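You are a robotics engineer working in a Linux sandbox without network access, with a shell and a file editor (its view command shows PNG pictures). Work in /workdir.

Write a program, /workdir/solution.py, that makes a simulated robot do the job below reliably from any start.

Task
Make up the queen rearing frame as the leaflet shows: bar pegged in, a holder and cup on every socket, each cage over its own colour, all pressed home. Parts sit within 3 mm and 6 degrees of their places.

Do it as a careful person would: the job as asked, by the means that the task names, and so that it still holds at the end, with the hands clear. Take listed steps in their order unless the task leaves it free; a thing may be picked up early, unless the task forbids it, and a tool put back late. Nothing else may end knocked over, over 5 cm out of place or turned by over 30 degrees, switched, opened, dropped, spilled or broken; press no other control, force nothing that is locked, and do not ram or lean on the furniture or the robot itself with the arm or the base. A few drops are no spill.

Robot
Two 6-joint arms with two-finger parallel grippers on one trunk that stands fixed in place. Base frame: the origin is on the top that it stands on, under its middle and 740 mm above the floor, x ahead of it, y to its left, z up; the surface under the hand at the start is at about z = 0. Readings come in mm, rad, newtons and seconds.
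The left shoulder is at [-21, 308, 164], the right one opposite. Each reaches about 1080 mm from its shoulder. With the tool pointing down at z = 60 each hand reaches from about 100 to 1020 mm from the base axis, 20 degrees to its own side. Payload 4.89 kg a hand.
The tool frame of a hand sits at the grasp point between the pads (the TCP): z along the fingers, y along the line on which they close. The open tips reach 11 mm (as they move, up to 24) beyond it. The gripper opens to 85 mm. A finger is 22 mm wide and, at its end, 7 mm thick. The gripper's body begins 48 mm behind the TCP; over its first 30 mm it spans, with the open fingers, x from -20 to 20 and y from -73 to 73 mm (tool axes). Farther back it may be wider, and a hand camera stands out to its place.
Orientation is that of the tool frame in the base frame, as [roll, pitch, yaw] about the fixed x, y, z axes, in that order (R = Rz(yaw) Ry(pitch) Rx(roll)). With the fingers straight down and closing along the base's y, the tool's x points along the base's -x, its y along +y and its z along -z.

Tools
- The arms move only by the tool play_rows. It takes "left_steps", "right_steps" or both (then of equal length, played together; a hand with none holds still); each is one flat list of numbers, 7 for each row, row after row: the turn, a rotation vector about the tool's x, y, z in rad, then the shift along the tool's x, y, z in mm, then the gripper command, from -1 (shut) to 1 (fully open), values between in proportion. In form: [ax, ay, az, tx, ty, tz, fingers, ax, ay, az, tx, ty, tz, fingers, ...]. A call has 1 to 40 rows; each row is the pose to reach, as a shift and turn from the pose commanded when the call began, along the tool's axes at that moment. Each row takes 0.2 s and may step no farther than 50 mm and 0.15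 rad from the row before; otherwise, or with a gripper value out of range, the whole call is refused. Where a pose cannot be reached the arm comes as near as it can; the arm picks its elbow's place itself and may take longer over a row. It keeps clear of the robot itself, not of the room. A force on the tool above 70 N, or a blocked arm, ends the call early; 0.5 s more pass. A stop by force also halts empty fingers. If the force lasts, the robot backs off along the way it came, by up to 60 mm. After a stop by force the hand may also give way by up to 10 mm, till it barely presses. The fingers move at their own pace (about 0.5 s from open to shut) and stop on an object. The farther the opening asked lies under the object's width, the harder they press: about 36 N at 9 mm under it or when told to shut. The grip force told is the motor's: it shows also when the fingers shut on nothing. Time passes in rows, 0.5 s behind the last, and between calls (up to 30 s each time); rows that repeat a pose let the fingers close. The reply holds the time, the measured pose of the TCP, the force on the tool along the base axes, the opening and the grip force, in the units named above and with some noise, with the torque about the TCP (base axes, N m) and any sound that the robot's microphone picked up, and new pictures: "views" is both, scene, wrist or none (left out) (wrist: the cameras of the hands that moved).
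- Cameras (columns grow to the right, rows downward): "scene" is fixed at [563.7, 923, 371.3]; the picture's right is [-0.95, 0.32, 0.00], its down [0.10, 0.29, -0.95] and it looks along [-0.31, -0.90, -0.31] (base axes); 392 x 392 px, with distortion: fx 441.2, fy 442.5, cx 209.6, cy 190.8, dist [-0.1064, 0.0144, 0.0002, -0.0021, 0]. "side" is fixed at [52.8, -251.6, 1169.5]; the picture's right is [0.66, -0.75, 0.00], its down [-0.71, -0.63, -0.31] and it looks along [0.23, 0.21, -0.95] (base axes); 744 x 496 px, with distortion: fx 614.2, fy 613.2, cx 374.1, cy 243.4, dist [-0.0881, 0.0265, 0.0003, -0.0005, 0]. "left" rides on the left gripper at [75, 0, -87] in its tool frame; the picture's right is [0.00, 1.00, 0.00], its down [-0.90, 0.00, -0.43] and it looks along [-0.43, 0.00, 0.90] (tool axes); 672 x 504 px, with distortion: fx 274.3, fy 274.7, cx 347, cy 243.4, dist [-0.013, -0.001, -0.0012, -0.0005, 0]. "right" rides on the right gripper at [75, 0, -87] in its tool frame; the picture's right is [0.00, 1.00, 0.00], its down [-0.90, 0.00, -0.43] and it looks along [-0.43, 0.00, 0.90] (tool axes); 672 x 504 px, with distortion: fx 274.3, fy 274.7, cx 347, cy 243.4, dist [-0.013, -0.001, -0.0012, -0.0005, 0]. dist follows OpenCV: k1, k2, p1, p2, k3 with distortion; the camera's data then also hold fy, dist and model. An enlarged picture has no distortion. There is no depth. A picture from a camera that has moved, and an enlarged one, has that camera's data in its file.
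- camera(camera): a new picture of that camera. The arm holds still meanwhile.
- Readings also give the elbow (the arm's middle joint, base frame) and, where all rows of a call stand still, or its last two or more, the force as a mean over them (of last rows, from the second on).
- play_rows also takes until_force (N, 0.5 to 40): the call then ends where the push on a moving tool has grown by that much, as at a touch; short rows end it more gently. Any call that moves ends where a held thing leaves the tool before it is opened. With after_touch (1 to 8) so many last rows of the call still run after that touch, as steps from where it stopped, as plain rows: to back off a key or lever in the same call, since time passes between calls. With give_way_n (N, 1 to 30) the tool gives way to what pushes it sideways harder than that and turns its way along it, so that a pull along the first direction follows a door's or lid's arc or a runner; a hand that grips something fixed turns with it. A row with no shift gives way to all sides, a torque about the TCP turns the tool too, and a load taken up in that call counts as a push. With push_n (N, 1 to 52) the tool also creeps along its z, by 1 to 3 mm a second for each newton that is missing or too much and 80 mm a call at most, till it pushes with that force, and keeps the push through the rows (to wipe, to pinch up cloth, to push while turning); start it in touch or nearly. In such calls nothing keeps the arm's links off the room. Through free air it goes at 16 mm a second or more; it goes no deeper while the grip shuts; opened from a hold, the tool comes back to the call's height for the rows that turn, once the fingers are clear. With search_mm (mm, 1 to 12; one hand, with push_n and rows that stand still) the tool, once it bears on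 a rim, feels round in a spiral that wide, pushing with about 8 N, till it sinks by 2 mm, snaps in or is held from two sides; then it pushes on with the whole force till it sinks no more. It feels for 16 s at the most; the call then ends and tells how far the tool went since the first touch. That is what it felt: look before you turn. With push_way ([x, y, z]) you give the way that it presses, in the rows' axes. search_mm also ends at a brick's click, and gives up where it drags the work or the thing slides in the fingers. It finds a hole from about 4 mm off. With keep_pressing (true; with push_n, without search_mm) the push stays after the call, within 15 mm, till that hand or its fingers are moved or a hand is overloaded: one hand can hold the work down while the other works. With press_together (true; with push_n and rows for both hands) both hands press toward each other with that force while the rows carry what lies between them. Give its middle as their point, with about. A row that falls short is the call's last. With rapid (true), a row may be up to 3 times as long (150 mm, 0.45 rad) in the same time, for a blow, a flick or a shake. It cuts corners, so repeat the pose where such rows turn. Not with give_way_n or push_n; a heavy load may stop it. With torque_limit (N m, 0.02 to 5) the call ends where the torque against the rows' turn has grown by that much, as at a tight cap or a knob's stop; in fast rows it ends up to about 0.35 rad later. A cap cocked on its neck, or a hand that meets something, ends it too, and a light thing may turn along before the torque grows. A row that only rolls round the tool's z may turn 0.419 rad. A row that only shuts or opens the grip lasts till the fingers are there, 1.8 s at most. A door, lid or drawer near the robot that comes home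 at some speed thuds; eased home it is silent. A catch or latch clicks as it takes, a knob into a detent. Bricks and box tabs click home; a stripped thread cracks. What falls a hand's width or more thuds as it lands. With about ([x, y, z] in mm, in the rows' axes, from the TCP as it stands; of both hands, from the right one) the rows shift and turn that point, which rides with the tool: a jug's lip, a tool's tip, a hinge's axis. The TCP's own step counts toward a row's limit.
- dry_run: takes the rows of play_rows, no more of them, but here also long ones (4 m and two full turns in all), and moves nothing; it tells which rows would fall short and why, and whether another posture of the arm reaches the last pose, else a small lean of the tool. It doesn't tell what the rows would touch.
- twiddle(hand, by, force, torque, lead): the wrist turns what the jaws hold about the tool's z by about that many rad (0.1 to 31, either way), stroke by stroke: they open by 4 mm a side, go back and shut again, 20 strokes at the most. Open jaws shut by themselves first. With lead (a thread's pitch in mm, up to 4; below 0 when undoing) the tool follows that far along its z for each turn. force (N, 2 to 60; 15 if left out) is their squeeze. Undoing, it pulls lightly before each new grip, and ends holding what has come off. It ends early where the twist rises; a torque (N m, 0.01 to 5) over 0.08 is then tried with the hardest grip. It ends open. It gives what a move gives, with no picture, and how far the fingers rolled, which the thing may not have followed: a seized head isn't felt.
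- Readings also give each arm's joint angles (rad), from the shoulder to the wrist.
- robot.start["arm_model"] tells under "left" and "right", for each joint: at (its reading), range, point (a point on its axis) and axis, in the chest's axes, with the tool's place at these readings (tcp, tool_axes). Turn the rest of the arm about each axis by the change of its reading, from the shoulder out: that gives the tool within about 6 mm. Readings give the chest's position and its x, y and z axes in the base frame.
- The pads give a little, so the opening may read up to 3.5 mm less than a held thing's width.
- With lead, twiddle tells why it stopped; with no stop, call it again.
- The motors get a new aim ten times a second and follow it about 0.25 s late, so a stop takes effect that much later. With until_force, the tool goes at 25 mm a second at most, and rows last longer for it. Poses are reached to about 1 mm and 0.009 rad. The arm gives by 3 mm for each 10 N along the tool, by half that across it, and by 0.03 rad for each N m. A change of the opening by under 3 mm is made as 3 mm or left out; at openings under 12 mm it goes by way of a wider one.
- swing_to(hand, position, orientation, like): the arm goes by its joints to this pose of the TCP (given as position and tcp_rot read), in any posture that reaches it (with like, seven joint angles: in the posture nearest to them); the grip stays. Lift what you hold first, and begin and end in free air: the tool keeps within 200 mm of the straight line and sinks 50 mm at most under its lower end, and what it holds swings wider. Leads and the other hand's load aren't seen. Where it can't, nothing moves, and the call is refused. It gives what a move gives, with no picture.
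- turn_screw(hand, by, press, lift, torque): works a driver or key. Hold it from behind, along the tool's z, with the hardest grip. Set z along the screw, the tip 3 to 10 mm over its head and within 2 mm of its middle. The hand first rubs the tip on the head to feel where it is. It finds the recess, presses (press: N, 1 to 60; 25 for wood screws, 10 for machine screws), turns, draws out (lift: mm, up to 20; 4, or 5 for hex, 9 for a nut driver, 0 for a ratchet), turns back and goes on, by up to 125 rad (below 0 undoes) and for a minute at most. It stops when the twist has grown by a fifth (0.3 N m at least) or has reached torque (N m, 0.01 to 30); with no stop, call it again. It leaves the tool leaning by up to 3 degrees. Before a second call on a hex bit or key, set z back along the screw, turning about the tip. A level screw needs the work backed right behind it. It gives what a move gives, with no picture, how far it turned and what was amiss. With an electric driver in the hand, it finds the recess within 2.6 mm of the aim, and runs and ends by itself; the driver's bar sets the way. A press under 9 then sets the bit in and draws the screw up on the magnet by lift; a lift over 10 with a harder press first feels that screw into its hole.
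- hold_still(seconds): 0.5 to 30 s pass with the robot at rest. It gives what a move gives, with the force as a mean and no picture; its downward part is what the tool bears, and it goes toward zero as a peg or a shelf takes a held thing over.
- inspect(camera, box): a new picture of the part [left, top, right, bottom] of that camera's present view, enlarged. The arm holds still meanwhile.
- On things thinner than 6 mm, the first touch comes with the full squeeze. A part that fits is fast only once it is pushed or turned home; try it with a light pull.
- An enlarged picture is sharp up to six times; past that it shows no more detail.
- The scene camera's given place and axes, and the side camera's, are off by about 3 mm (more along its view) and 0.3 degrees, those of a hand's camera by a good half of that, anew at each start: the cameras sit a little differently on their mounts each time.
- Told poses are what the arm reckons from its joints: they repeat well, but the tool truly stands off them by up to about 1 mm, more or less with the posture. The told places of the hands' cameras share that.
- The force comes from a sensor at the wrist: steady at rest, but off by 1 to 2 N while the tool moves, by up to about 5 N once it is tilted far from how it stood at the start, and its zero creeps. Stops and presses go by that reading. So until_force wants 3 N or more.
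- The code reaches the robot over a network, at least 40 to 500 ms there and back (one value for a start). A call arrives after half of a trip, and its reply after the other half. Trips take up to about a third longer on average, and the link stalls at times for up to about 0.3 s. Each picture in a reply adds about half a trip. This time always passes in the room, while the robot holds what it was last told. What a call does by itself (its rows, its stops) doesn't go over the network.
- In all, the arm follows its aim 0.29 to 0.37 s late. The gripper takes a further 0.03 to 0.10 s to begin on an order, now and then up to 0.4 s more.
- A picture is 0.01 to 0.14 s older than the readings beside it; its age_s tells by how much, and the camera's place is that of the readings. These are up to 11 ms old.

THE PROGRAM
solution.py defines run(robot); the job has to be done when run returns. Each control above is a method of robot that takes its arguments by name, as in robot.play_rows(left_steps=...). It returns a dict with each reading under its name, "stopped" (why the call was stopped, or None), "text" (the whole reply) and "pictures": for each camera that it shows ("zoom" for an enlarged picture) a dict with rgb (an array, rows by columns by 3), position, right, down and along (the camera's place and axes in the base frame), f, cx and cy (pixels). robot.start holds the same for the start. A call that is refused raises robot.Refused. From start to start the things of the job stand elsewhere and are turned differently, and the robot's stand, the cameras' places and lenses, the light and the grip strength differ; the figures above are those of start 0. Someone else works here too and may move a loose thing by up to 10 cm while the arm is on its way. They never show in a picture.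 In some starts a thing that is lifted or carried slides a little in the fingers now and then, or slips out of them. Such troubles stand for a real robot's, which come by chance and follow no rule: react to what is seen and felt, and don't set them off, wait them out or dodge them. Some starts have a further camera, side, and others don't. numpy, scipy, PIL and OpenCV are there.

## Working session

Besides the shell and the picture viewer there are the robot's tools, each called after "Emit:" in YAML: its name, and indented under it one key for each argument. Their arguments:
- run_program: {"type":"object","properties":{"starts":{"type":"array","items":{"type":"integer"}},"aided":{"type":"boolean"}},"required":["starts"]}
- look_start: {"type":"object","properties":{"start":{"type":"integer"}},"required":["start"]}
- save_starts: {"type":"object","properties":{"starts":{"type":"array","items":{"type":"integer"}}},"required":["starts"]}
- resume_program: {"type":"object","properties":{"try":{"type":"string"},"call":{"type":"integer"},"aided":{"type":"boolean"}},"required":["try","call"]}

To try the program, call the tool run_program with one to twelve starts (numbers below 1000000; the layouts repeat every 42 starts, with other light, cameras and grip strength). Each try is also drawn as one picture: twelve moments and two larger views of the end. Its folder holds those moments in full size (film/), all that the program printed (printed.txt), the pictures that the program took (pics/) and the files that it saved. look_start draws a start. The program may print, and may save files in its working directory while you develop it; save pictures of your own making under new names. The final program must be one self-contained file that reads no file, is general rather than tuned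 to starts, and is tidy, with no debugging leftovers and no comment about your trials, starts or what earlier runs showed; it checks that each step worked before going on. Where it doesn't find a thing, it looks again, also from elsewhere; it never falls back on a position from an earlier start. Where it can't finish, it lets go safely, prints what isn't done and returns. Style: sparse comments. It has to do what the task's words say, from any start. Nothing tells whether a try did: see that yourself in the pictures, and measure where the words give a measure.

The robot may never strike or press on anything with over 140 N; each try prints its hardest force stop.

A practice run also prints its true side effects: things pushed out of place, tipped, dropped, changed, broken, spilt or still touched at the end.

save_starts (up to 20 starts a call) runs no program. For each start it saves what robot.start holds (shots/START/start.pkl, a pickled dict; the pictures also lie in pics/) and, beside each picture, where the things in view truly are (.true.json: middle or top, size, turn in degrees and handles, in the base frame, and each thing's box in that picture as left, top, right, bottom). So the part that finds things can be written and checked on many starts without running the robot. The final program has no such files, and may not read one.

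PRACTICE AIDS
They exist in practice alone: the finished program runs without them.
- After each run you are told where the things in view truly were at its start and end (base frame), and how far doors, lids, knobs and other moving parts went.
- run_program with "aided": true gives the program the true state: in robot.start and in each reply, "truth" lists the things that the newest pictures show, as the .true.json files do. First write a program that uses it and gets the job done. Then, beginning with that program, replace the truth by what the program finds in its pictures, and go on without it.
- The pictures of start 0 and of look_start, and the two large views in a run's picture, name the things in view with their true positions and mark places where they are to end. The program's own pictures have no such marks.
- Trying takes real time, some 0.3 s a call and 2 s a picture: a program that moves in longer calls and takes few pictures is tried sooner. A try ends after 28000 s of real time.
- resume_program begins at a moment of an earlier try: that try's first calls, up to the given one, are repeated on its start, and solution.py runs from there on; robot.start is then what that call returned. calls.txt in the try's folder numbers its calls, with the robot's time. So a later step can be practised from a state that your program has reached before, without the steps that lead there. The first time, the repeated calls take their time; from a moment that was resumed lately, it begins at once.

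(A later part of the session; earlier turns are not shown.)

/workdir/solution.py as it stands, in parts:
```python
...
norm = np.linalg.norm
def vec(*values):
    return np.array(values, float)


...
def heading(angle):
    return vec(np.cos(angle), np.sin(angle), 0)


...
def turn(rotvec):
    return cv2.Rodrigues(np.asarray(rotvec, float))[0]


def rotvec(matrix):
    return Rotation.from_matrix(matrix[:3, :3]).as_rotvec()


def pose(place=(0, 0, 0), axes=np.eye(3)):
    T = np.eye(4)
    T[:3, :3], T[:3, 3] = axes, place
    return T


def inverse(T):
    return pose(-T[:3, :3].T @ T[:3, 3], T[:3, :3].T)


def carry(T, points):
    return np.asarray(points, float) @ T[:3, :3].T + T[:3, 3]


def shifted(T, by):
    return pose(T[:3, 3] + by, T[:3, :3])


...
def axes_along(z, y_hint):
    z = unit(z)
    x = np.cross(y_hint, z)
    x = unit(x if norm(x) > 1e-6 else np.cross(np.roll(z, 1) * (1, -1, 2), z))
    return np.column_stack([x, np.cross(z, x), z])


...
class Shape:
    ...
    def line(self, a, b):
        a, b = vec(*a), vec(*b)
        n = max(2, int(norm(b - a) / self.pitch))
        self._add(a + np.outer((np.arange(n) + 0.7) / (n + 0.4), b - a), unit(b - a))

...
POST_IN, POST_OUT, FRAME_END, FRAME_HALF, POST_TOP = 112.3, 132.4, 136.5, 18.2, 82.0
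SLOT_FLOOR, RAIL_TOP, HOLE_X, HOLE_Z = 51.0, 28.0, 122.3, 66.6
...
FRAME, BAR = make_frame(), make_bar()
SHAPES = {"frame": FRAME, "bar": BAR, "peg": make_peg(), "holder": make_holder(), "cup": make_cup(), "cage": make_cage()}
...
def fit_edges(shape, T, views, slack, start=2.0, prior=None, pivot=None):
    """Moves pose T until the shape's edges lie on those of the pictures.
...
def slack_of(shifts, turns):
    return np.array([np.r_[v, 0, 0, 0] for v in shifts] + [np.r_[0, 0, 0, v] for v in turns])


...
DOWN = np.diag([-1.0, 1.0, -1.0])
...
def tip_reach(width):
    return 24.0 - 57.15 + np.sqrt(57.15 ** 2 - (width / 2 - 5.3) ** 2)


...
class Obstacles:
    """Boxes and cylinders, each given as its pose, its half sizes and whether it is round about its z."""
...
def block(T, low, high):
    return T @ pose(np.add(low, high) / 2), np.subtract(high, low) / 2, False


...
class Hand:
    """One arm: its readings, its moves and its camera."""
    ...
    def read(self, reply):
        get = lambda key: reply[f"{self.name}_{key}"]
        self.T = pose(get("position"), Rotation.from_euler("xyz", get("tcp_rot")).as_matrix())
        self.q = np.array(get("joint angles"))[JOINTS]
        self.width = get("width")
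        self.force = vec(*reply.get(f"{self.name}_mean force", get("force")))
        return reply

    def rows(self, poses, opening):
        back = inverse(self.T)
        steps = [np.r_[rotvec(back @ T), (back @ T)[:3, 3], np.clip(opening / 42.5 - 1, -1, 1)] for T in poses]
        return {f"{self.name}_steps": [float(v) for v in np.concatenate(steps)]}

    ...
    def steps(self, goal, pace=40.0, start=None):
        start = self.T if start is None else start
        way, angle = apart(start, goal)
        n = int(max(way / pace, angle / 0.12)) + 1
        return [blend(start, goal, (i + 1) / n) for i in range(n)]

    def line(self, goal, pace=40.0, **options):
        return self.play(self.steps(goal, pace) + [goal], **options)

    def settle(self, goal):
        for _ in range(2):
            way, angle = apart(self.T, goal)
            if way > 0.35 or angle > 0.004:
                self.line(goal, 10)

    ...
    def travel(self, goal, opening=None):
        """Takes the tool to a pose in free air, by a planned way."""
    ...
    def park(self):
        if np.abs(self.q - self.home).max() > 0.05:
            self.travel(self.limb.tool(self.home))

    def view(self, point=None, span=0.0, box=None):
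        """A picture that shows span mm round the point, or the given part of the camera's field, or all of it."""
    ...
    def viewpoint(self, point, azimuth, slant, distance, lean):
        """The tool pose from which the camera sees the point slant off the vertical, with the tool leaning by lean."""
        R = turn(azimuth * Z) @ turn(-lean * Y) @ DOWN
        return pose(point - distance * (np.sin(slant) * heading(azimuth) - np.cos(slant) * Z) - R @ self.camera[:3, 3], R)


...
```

View /workdir/tmp/a.png

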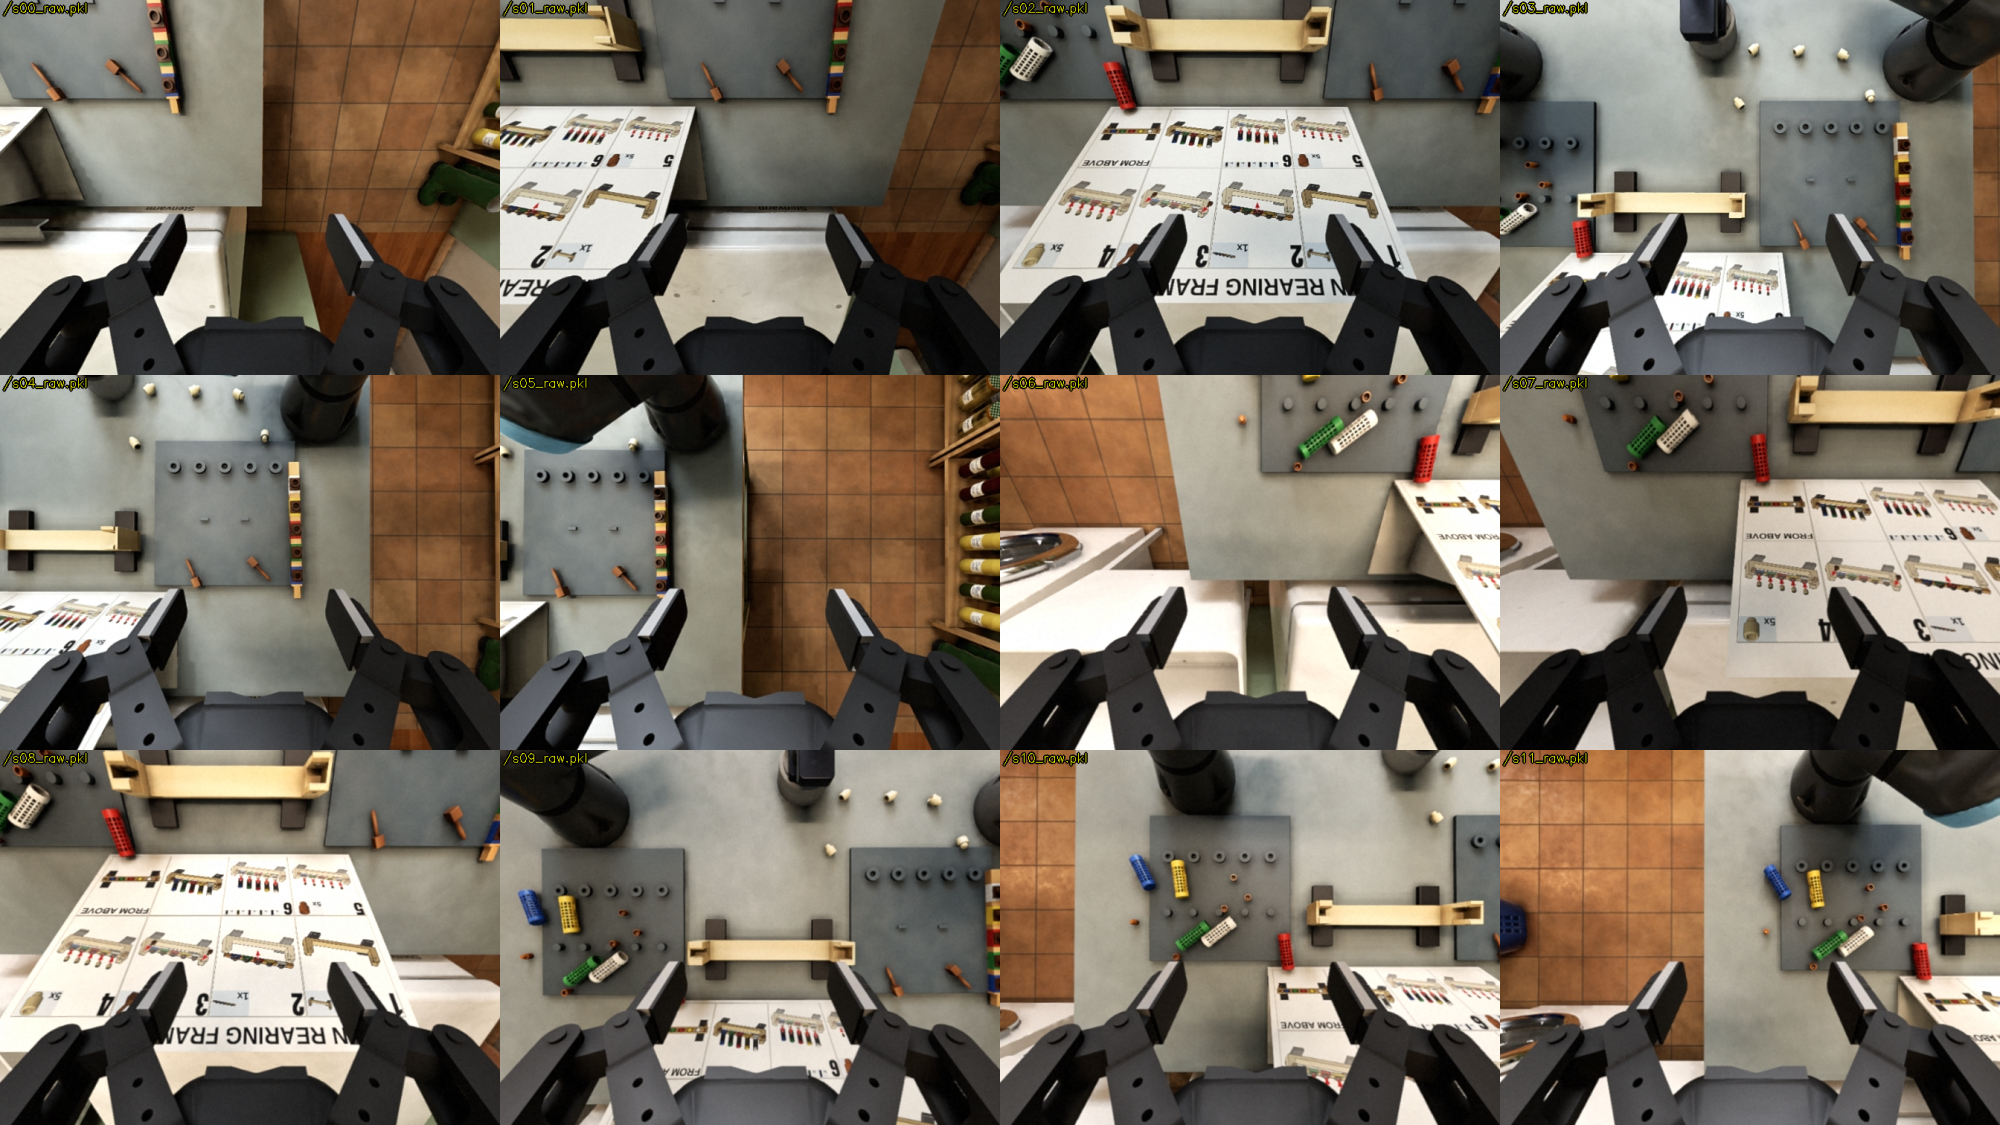

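```bash
cd /workdir
cat > dev/ecommon.py <<'E'
import pickle,time
np.set_printoptions(precision=2,suppress=True,linewidth=180)
class Scene0:
    def obstacles(s,without=()):
        I=np.eye(4)
        return Obstacles([block(I,(-2000,-2000,-100),(2000,2000,0)),block(I,(-120,-45,0),(80,45,90)),block(I,(400,-115,0),(450,165,85)),block(I,(600,-160,0),(760,220,200))])
def dump(v,name,**k):
    pickle.dump(dict(rgb=v.rgb,f=v.f,centre=v.centre,told=v.told,tool=v.tool,**k),open(name+'.pkl','wb')); return v
def truth(robot,H,names):
    r=robot.camera(camera='side')
    t=r.get('truth',[])
    t=t['things'] if isinstance(t,dict) and 'things' in t else t
    print('  truth',[(x['name'],x['centre'],x['yaw'],x['tilt']) for x in t if x['name'] in names and abs(x['centre'][1]-26)<170])
def setup(robot):
    sc=Scene0(); L,R=Hand(robot,'left',sc),Hand(robot,'right',sc); L.other,R.other=R,L
    return L,R
def say(H,*a): print(*a,'p',H.T[:3,3],'f',H.force,'w',H.width)
def play(H,poses,opening=None,**o):
    H.opening=H.opening if opening is None else opening
    r=H.read(H.robot.play_rows(**H.rows(poses,H.opening),**o))
    extra={k:v for k,v in r.items() if not k.startswith(('left_','right_','chest')) and k not in('text','pictures','truth','clock') and 'joints allow' not in k and v}
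    if extra: print('   >>',extra)
    return r
E
cat > dev/e3.py <<'E'
def run(robot):
    L,R=setup(robot); R.park()
    L.mount=pose((-0.09,0.02,1.73),turn(np.radians([-0.16,0.02,-0.12])))
    F=pose((426.3,26.0,0),turn((0,0,np.radians(-92.6)))); B=pose((465,335,8),turn((0,0,-np.pi/2)))
    G=pose((0,0,2+tip_reach(20)),DOWN)
    L.travel(shifted(B@G,90*Z),opening=40)
    v=dump(L.view(B[:3,3],200),'bar0',w=L.width); B,q=fit_edges(BAR,B,[v],slack_of(np.eye(3)*3,[0.03*Z])); print('bar',B[:3,3],np.degrees(rotvec(B)),q)
    L.line(shifted(B@G,10*Z)); L.settle(shifted(B@G,10*Z)); play(L,L.steps(B@G,2),until_force=6); say(L,'down')
    play(L,[L.T]*2,0); say(L,'grip'); hold=inverse(L.T)@B
    L.line(shifted(L.T,120*Z)); say(L,'up')
    v=dump(L.view(carry(L.T,(20,0,10)),200),'bar1',w=L.width); B2,q=fit_edges(BAR,L.T@hold,[v],slack_of(np.eye(3)*2,np.eye(3)*0.03)); h2=inverse(L.T)@B2; print('hold',hold[:3,3],h2[:3,3],np.degrees(rotvec(inverse(hold)@h2)),q)
    goal=F@pose((0,0,SLOT_FLOOR))@inverse(h2)
    L.travel(shifted(goal,70*Z)); L.line(shifted(goal,36*Z)); L.settle(shifted(goal,36*Z)); say(L,'hover'); print(goal[:3,3])
    dump(L.view(),'bar2',w=L.width)
    for k in range(10):
        r=play(L,[shifted(goal,(36-4*k-i-1)*Z) for i in range(4)]+[shifted(goal,(32-4*k)*Z)]*2); say(L,'in',32-4*k)
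        if L.force[2]>20: break
    play(L,[L.T]*2,34); L.line(shifted(L.T,90*Z)); truth(robot,L,['cell bar','rearing frame'])
    dump(L.view(F[:3,3]+60*Z,200),'bar3',w=L.width)
    # peg
    a=heading(np.radians(-66-90)); P=pose(vec(359,218,15)-29.5*a,axes_along(a,Z))
    L.travel(L.viewpoint(vec(359,218,15),0,0,190,-0.2)); v=dump(L.view(vec(359,218,15),90),'peg0',w=L.width)
    P,q=fit_edges(SHAPES['peg'],P,[v],slack_of(np.eye(3)*(2,2,0.3),[0.05*Z])); print('peg',P[:3,3],P[:3,2],q)
    G=pose(carry(P,(0,0,52))+(tip_reach(14)-5.5)*Z,axes_along(-Z,np.cross(-Z,P[:3,2])))
    L.travel(shifted(G,60*Z),opening=26); L.line(shifted(G,10*Z)); L.settle(shifted(G,10*Z)); play(L,L.steps(G,2),until_force=6); say(L,'down')
    play(L,[L.T]*2,0); say(L,'grip'); hold=inverse(L.T)@P
    L.line(shifted(L.T,100*Z))
    v=dump(L.view(carry(L.T@hold,(0,0,35)),60),'peg1',w=L.width); P2,q=fit_edges(SHAPES['peg'],L.T@hold,[v],slack_of([2*L.T[:3,0],0.5*L.T[:3,1],2*L.T[:3,2]],[0.05*L.T[:3,1],0.01*Z]),1.0); h2=inverse(L.T)@P2; print('hold',hold[:3,3],h2[:3,3],np.degrees(rotvec(inverse(hold)@h2)),q)
    seat=F@pose((-HOLE_X,41-FRAME_HALF,HOLE_Z),axes_along(-Y,Z)); goal=seat@inverse(h2); out=seat[:3,2]
    L.travel(shifted(goal,48*out+50*Z)); L.line(shifted(goal,46*out)); L.settle(shifted(goal,46*out)); say(L,'hover'); print(goal[:3,3])
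    dump(L.view(carry(L.T@hold,(0,0,10)),60),'peg2',w=L.width)
    for k in range(12):
        r=play(L,[shifted(goal,(46-4*k-i-1)*out) for i in range(4)]+[shifted(goal,(42-4*k)*out)]*2); say(L,'in',42-4*k)
        if k%2: truth(robot,L,['rearing frame','locking peg'])
        if norm(L.force)>20: break
    dump(L.view(carry(L.T@hold,(0,0,30)),60),'peg3',w=L.width)
    play(L,[L.T]*2,26); L.line(shifted(L.T,60*Z)); dump(L.view(carry(seat,(0,0,30)),90),'peg4',w=L.width)
E
cat src/*.py dev/ecommon.py dev/e3.py > solution.py
```

```text
(no output)
```

Emit:
run_program:
  starts: [0]
  aided: true

```text
start 0: the program ran to its end; ended at 100 s after 64 calls; force stops 0; side effects: none; picture: runs/010_start0/film.png
truly, at the start (base frame, mm): rearing frame middle [426.0, 26.0, 41.0], turned -93.0 degrees; cell bar middle [465.0, 335.0, 19.0], turned -90.0 degrees; locking peg middle [359.0, 218.0, 15.0], turned -66.0 degrees; locking peg middle [363.0, 399.0, 15.0], turned 93.0 degrees; cell cup middle [363.0, -285.0, 17.0], turned 75.0 degrees; cell cup middle [495.0, -372.0, 17.0], turned -14.0 degrees; cell cup middle [418.0, -333.0, 17.0], turned 64.0 degrees; cell cup middle [397.0, -287.0, 17.0], turned 36.0 degrees; cell cup middle [339.0, -169.0, 17.0], turned -104.0 degrees; cup holder middle [298.0, 412.0, 16.0], turned 66.0 degrees; queen cage middle [498.0, -259.0, 20.0], turned -166.0 degrees; cup holder middle [178.0, 407.0, 8.0], turned -113.0 degrees; queen cage middle [222.0, -428.0, 11.0], turned -124.0 degrees; cup holder middle [293.0, 257.0, 16.0], turned 12.0 degrees; queen cage middle [501.0, -167.0, 20.0], turned -99.0 degrees; cup holder middle [219.0, 232.0, 8.0], turned -172.0 degrees
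truly, at the end (base frame, mm): rearing frame middle [447.0, 25.0, 41.0], turned -102.0 degrees; cell bar middle [447.0, 26.0, 61.0], turned -102.0 degrees; locking peg middle [341.0, 198.0, 12.0], turned -143.0 degrees; locking peg middle [363.0, 399.0, 15.0], turned 93.0 degrees; cell cup middle [363.0, -285.0, 17.0], turned 75.0 degrees; cell cup middle [495.0, -372.0, 17.0], turned -14.0 degrees; cell cup middle [418.0, -333.0, 17.0], turned 64.0 degrees; cell cup middle [397.0, -287.0, 17.0], turned 36.0 degrees; cell cup middle [339.0, -169.0, 17.0], turned -104.0 degrees; cup holder middle [298.0, 412.0, 16.0], turned -15.0 degrees; queen cage middle [498.0, -259.0, 20.0], turned -166.0 degrees; cup holder middle [178.0, 407.0, 8.0], turned -113.0 degrees; queen cage middle [222.0, -428.0, 11.0], turned -124.0 degrees; cup holder middle [293.0, 257.0, 16.0], turned -175.0 degrees; queen cage middle [501.0, -167.0, 20.0], turned -99.0 degrees; cup holder middle [219.0, 232.0, 8.0], turned -172.0 degrees
 0.47  0.19 26.83] [ 0.5   0.47 27.53] [ 0.28 -0.26  0.01] 0.7440414627501672
hover p [426.2  25.5 114.6] f [-0.7  0.1 -0.9] w 19.9
[425.92  25.39  78.53]
in 32 p [425.8  25.5 110.1] f [-0.66  0.64 -0.48] w 19.9
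in 28 p [425.9  25.5 106.6] f [ 0.09  0.23 -0.49] w 19.9
in 24 p [425.9  25.7 102.6] f [-0.25  0.52 -0.43] w 19.9
in 20 p [425.8  25.6  99.9] f [-0.86 -0.31  1.82] w 19.9
in 16 p [426.5  24.8  93.2] f [-0.99  0.61 -1.08] w 19.9
in 12 p [425.7  25.3  90.5] f [ 0.03  0.42 -0.57] w 19.9
in 8 p [426.   25.1  85.9] f [-0.89 -0.21 -0.96] w 19.9
in 4 p [425.9  25.1  83.5] f [-0.44  0.2  -0.88] w 19.9
in 0 p [426.1  25.4  78.2] f [-1.02 -2.74  0.84] w 19.9
in -4 p [425.7  25.5  75.4] f [-0.45 -2.15  1.93] w 19.9
  truth [('rearing frame', [426.0, 26.0, 41.0], -93.0, 0), ('cell bar', [426.0, 27.0, 61.0], -93.0, 0)]
peg [385.94 229.64  14.97] [-0.92 -0.4   0.  ] 0.7220254030742072
down p [338.4 208.6  33.5] f [-1.   0.1  0. ] w 25.9
grip p [338.4 208.7  33.6] f [-1.13  0.6   0.11] w 14.0
hold [-52.04   0.07  18.37] [-52.72   0.37  21.99] [-1.05  0.4   0.  ] 0.7036333124685029
hover p [355.7 151.7  87.9] f [-0.6  0.  -1.2] w 14.0
[401.67 149.54  87.89]
in 42 p [359.  151.7  87.8] f [-0.59  0.37 -0.7 ] w 14.0
in 38 p [363.1 151.4  87.5] f [-3.26  1.08  0.25] w 14.0
  truth [('rearing frame', [427.0, 26.0, 41.0], -93.0, 0), ('locking peg', [385.0, 150.0, 68.0], -93.0, 0)]
in 34 p [367.7 151.   88. ] f [-3.74  0.61  0.9 ] w 14.0
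in 30 p [372.3 151.   88.2] f [-3.72  1.07 -0.05] w 14.0
  truth [('rearing frame', [432.0, 26.0, 41.0], -95.0, 0), ('locking peg', [395.0, 150.0, 69.0], -93.0, 1)]
in 26 p [375.7 150.7  88.2] f [-3.38  0.8   0.7 ] w 14.0
in 22 p [379.5 150.4  88.1] f [-3.78  1.67  0.28] w 14.0
  truth [('rearing frame', [435.0, 26.0, 41.0], -97.0, 0), ('locking peg', [402.0, 149.0, 69.0], -93.0, 1)]
in 18 p [384.2 150.7  86.6] f [-2.45  2.24 -0.24] w 14.0
in 14 p [387.4 149.8  86.9] f [-0.91  1.5  -4.69] w 14.0
  truth [('rearing frame', [438.0, 25.0, 41.0], -98.0, 0), ('locking peg', [410.0, 148.0, 68.0], -93.0, 0)]
in 10 p [392.2 150.2  88. ] f [-0.48  1.05 -5.71] w 14.0
in 6 p [395.3 149.3  88.2] f [-0.86  1.76 -5.8 ] w 14.0
  truth [('rearing frame', [442.0, 25.0, 42.0], -100.0, 0), ('locking peg', [417.0, 148.0, 69.0], -93.0, 1)]
in 2 p [399.5 149.8  88. ] f [-0.42  1.06 -5.71] w 14.0
in -2 p [404.1 149.5  87.3] f [-0.62  1.49 -4.93] w 14.0
  truth [('rearing frame', [447.0, 25.0, 41.0], -102.0, 0), ('locking peg', [426.0, 148.0, 68.0], -92.0, 0)]
```

```bash
cd /workdir && ls src dev runs && cat runs/010_start0/printed.txt | head -100 && cat runs/010_start0/calls.txt | tail -60
```

```text
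dev:
base0.py
e1.py
e2.py
e3.py
ecommon.py
lib.py
mont.py
rect.py

runs:
002_start1
005_start0
006_start0
007_start0
008_start2
008_start25
008_start33
009_start33
010_start0

src:
10_geometry.py
20_shapes.py
30_vision.py
40_kinematics.py
50_hand.py
bar [465.71 334.47   5.27] [  0.     0.   -89.91] 0.7617557535911099
down p [465.5 333.9  30.9] f [0.1 0.5 0.5] w 40.2
grip p [465.5 334.   32.1] f [-0.48  0.4   2.76] w 19.9
up p [465.1 334.  150.9] f [ 0.   0.7 -0.5] w 19.9
hold [ 0.47  0.19 26.83] [ 0.5   0.47 27.53] [ 0.28 -0.26  0.01] 0.7440414627501672
hover p [426.2  25.5 114.6] f [-0.7  0.1 -0.9] w 19.9
[425.92  25.39  78.53]
in 32 p [425.8  25.5 110.1] f [-0.66  0.64 -0.48] w 19.9
in 28 p [425.9  25.5 106.6] f [ 0.09  0.23 -0.49] w 19.9
in 24 p [425.9  25.7 102.6] f [-0.25  0.52 -0.43] w 19.9
in 20 p [425.8  25.6  99.9] f [-0.86 -0.31  1.82] w 19.9
in 16 p [426.5  24.8  93.2] f [-0.99  0.61 -1.08] w 19.9
in 12 p [425.7  25.3  90.5] f [ 0.03  0.42 -0.57] w 19.9
in 8 p [426.   25.1  85.9] f [-0.89 -0.21 -0.96] w 19.9
in 4 p [425.9  25.1  83.5] f [-0.44  0.2  -0.88] w 19.9
in 0 p [426.1  25.4  78.2] f [-1.02 -2.74  0.84] w 19.9
in -4 p [425.7  25.5  75.4] f [-0.45 -2.15  1.93] w 19.9
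  truth [('rearing frame', [426.0, 26.0, 41.0], -93.0, 0), ('cell bar', [426.0, 27.0, 61.0], -93.0, 0)]
peg [385.94 229.64  14.97] [-0.92 -0.4   0.  ] 0.7220254030742072
down p [338.4 208.6  33.5] f [-1.   0.1  0. ] w 25.9
grip p [338.4 208.7  33.6] f [-1.13  0.6   0.11] w 14.0
hold [-52.04   0.07  18.37] [-52.72   0.37  21.99] [-1.05  0.4   0.  ] 0.7036333124685029
hover p [355.7 151.7  87.9] f [-0.6  0.  -1.2] w 14.0
[401.67 149.54  87.89]
in 42 p [359.  151.7  87.8] f [-0.59  0.37 -0.7 ] w 14.0
in 38 p [363.1 151.4  87.5] f [-3.26  1.08  0.25] w 14.0
  truth [('rearing frame', [427.0, 26.0, 41.0], -93.0, 0), ('locking peg', [385.0, 150.0, 68.0], -93.0, 0)]
in 34 p [367.7 151.   88. ] f [-3.74  0.61  0.9 ] w 14.0
in 30 p [372.3 151.   88.2] f [-3.72  1.07 -0.05] w 14.0
  truth [('rearing frame', [432.0, 26.0, 41.0], -95.0, 0), ('locking peg', [395.0, 150.0, 69.0], -93.0, 1)]
in 26 p [375.7 150.7  88.2] f [-3.38  0.8   0.7 ] w 14.0
in 22 p [379.5 150.4  88.1] f [-3.78  1.67  0.28] w 14.0
  truth [('rearing frame', [435.0, 26.0, 41.0], -97.0, 0), ('locking peg', [402.0, 149.0, 69.0], -93.0, 1)]
in 18 p [384.2 150.7  86.6] f [-2.45  2.24 -0.24] w 14.0
in 14 p [387.4 149.8  86.9] f [-0.91  1.5  -4.69] w 14.0
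  truth [('rearing frame', [438.0, 25.0, 41.0], -98.0, 0), ('locking peg', [410.0, 148.0, 68.0], -93.0, 0)]
in 10 p [392.2 150.2  88. ] f [-0.48  1.05 -5.71] w 14.0
in 6 p [395.3 149.3  88.2] f [-0.86  1.76 -5.8 ] w 14.0
  truth [('rearing frame', [442.0, 25.0, 42.0], -100.0, 0), ('locking peg', [417.0, 148.0, 69.0], -93.0, 1)]
in 2 p [399.5 149.8  88. ] f [-0.42  1.06 -5.71] w 14.0
in -2 p [404.1 149.5  87.3] f [-0.62  1.49 -4.93] w 14.0
  truth [('rearing frame', [447.0, 25.0, 41.0], -102.0, 0), ('locking peg', [426.0, 148.0, 68.0], -92.0, 0)]
5 9.7 s play_rows
6 10.9 s play_rows
7 13.0 s play_rows
8 14.7 s play_rows
9 16.6 s play_rows
10 16.8 s inspect
11 19.9 s play_rows
12 21.1 s play_rows
13 21.4 s camera
14 23.7 s play_rows
15 25.7 s play_rows
16 27.8 s play_rows
17 29.9 s play_rows
18 31.9 s play_rows
19 34.0 s play_rows
20 36.1 s play_rows
21 38.1 s play_rows
22 40.2 s play_rows
23 42.3 s play_rows
24 43.8 s play_rows
25 45.4 s play_rows
26 45.6 s camera
27 46.0 s inspect
28 50.3 s play_rows
29 50.5 s inspect
30 52.6 s play_rows
31 54.1 s play_rows
32 55.4 s play_rows
33 56.6 s play_rows
34 58.5 s play_rows
35 60.0 s play_rows
36 61.7 s play_rows
37 61.9 s inspect
38 63.9 s play_rows
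39 65.4 s play_rows
40 66.7 s play_rows
41 68.0 s play_rows
42 68.2 s inspect
43 70.3 s play_rows
44 72.4 s play_rows
45 72.6 s camera
46 74.8 s play_rows
47 76.9 s play_rows
48 77.1 s camera
49 79.3 s play_rows
50 81.3 s play_rows
51 81.6 s camera
52 83.8 s play_rows
53 85.8 s play_rows
54 86.1 s camera
55 88.3 s play_rows
56 90.4 s play_rows
57 90.7 s camera
58 92.9 s play_rows
59 95.0 s play_rows
60 95.2 s camera
61 95.5 s inspect
62 97.6 s play_rows
63 99.1 s play_rows
64 99.3 s inspect
```

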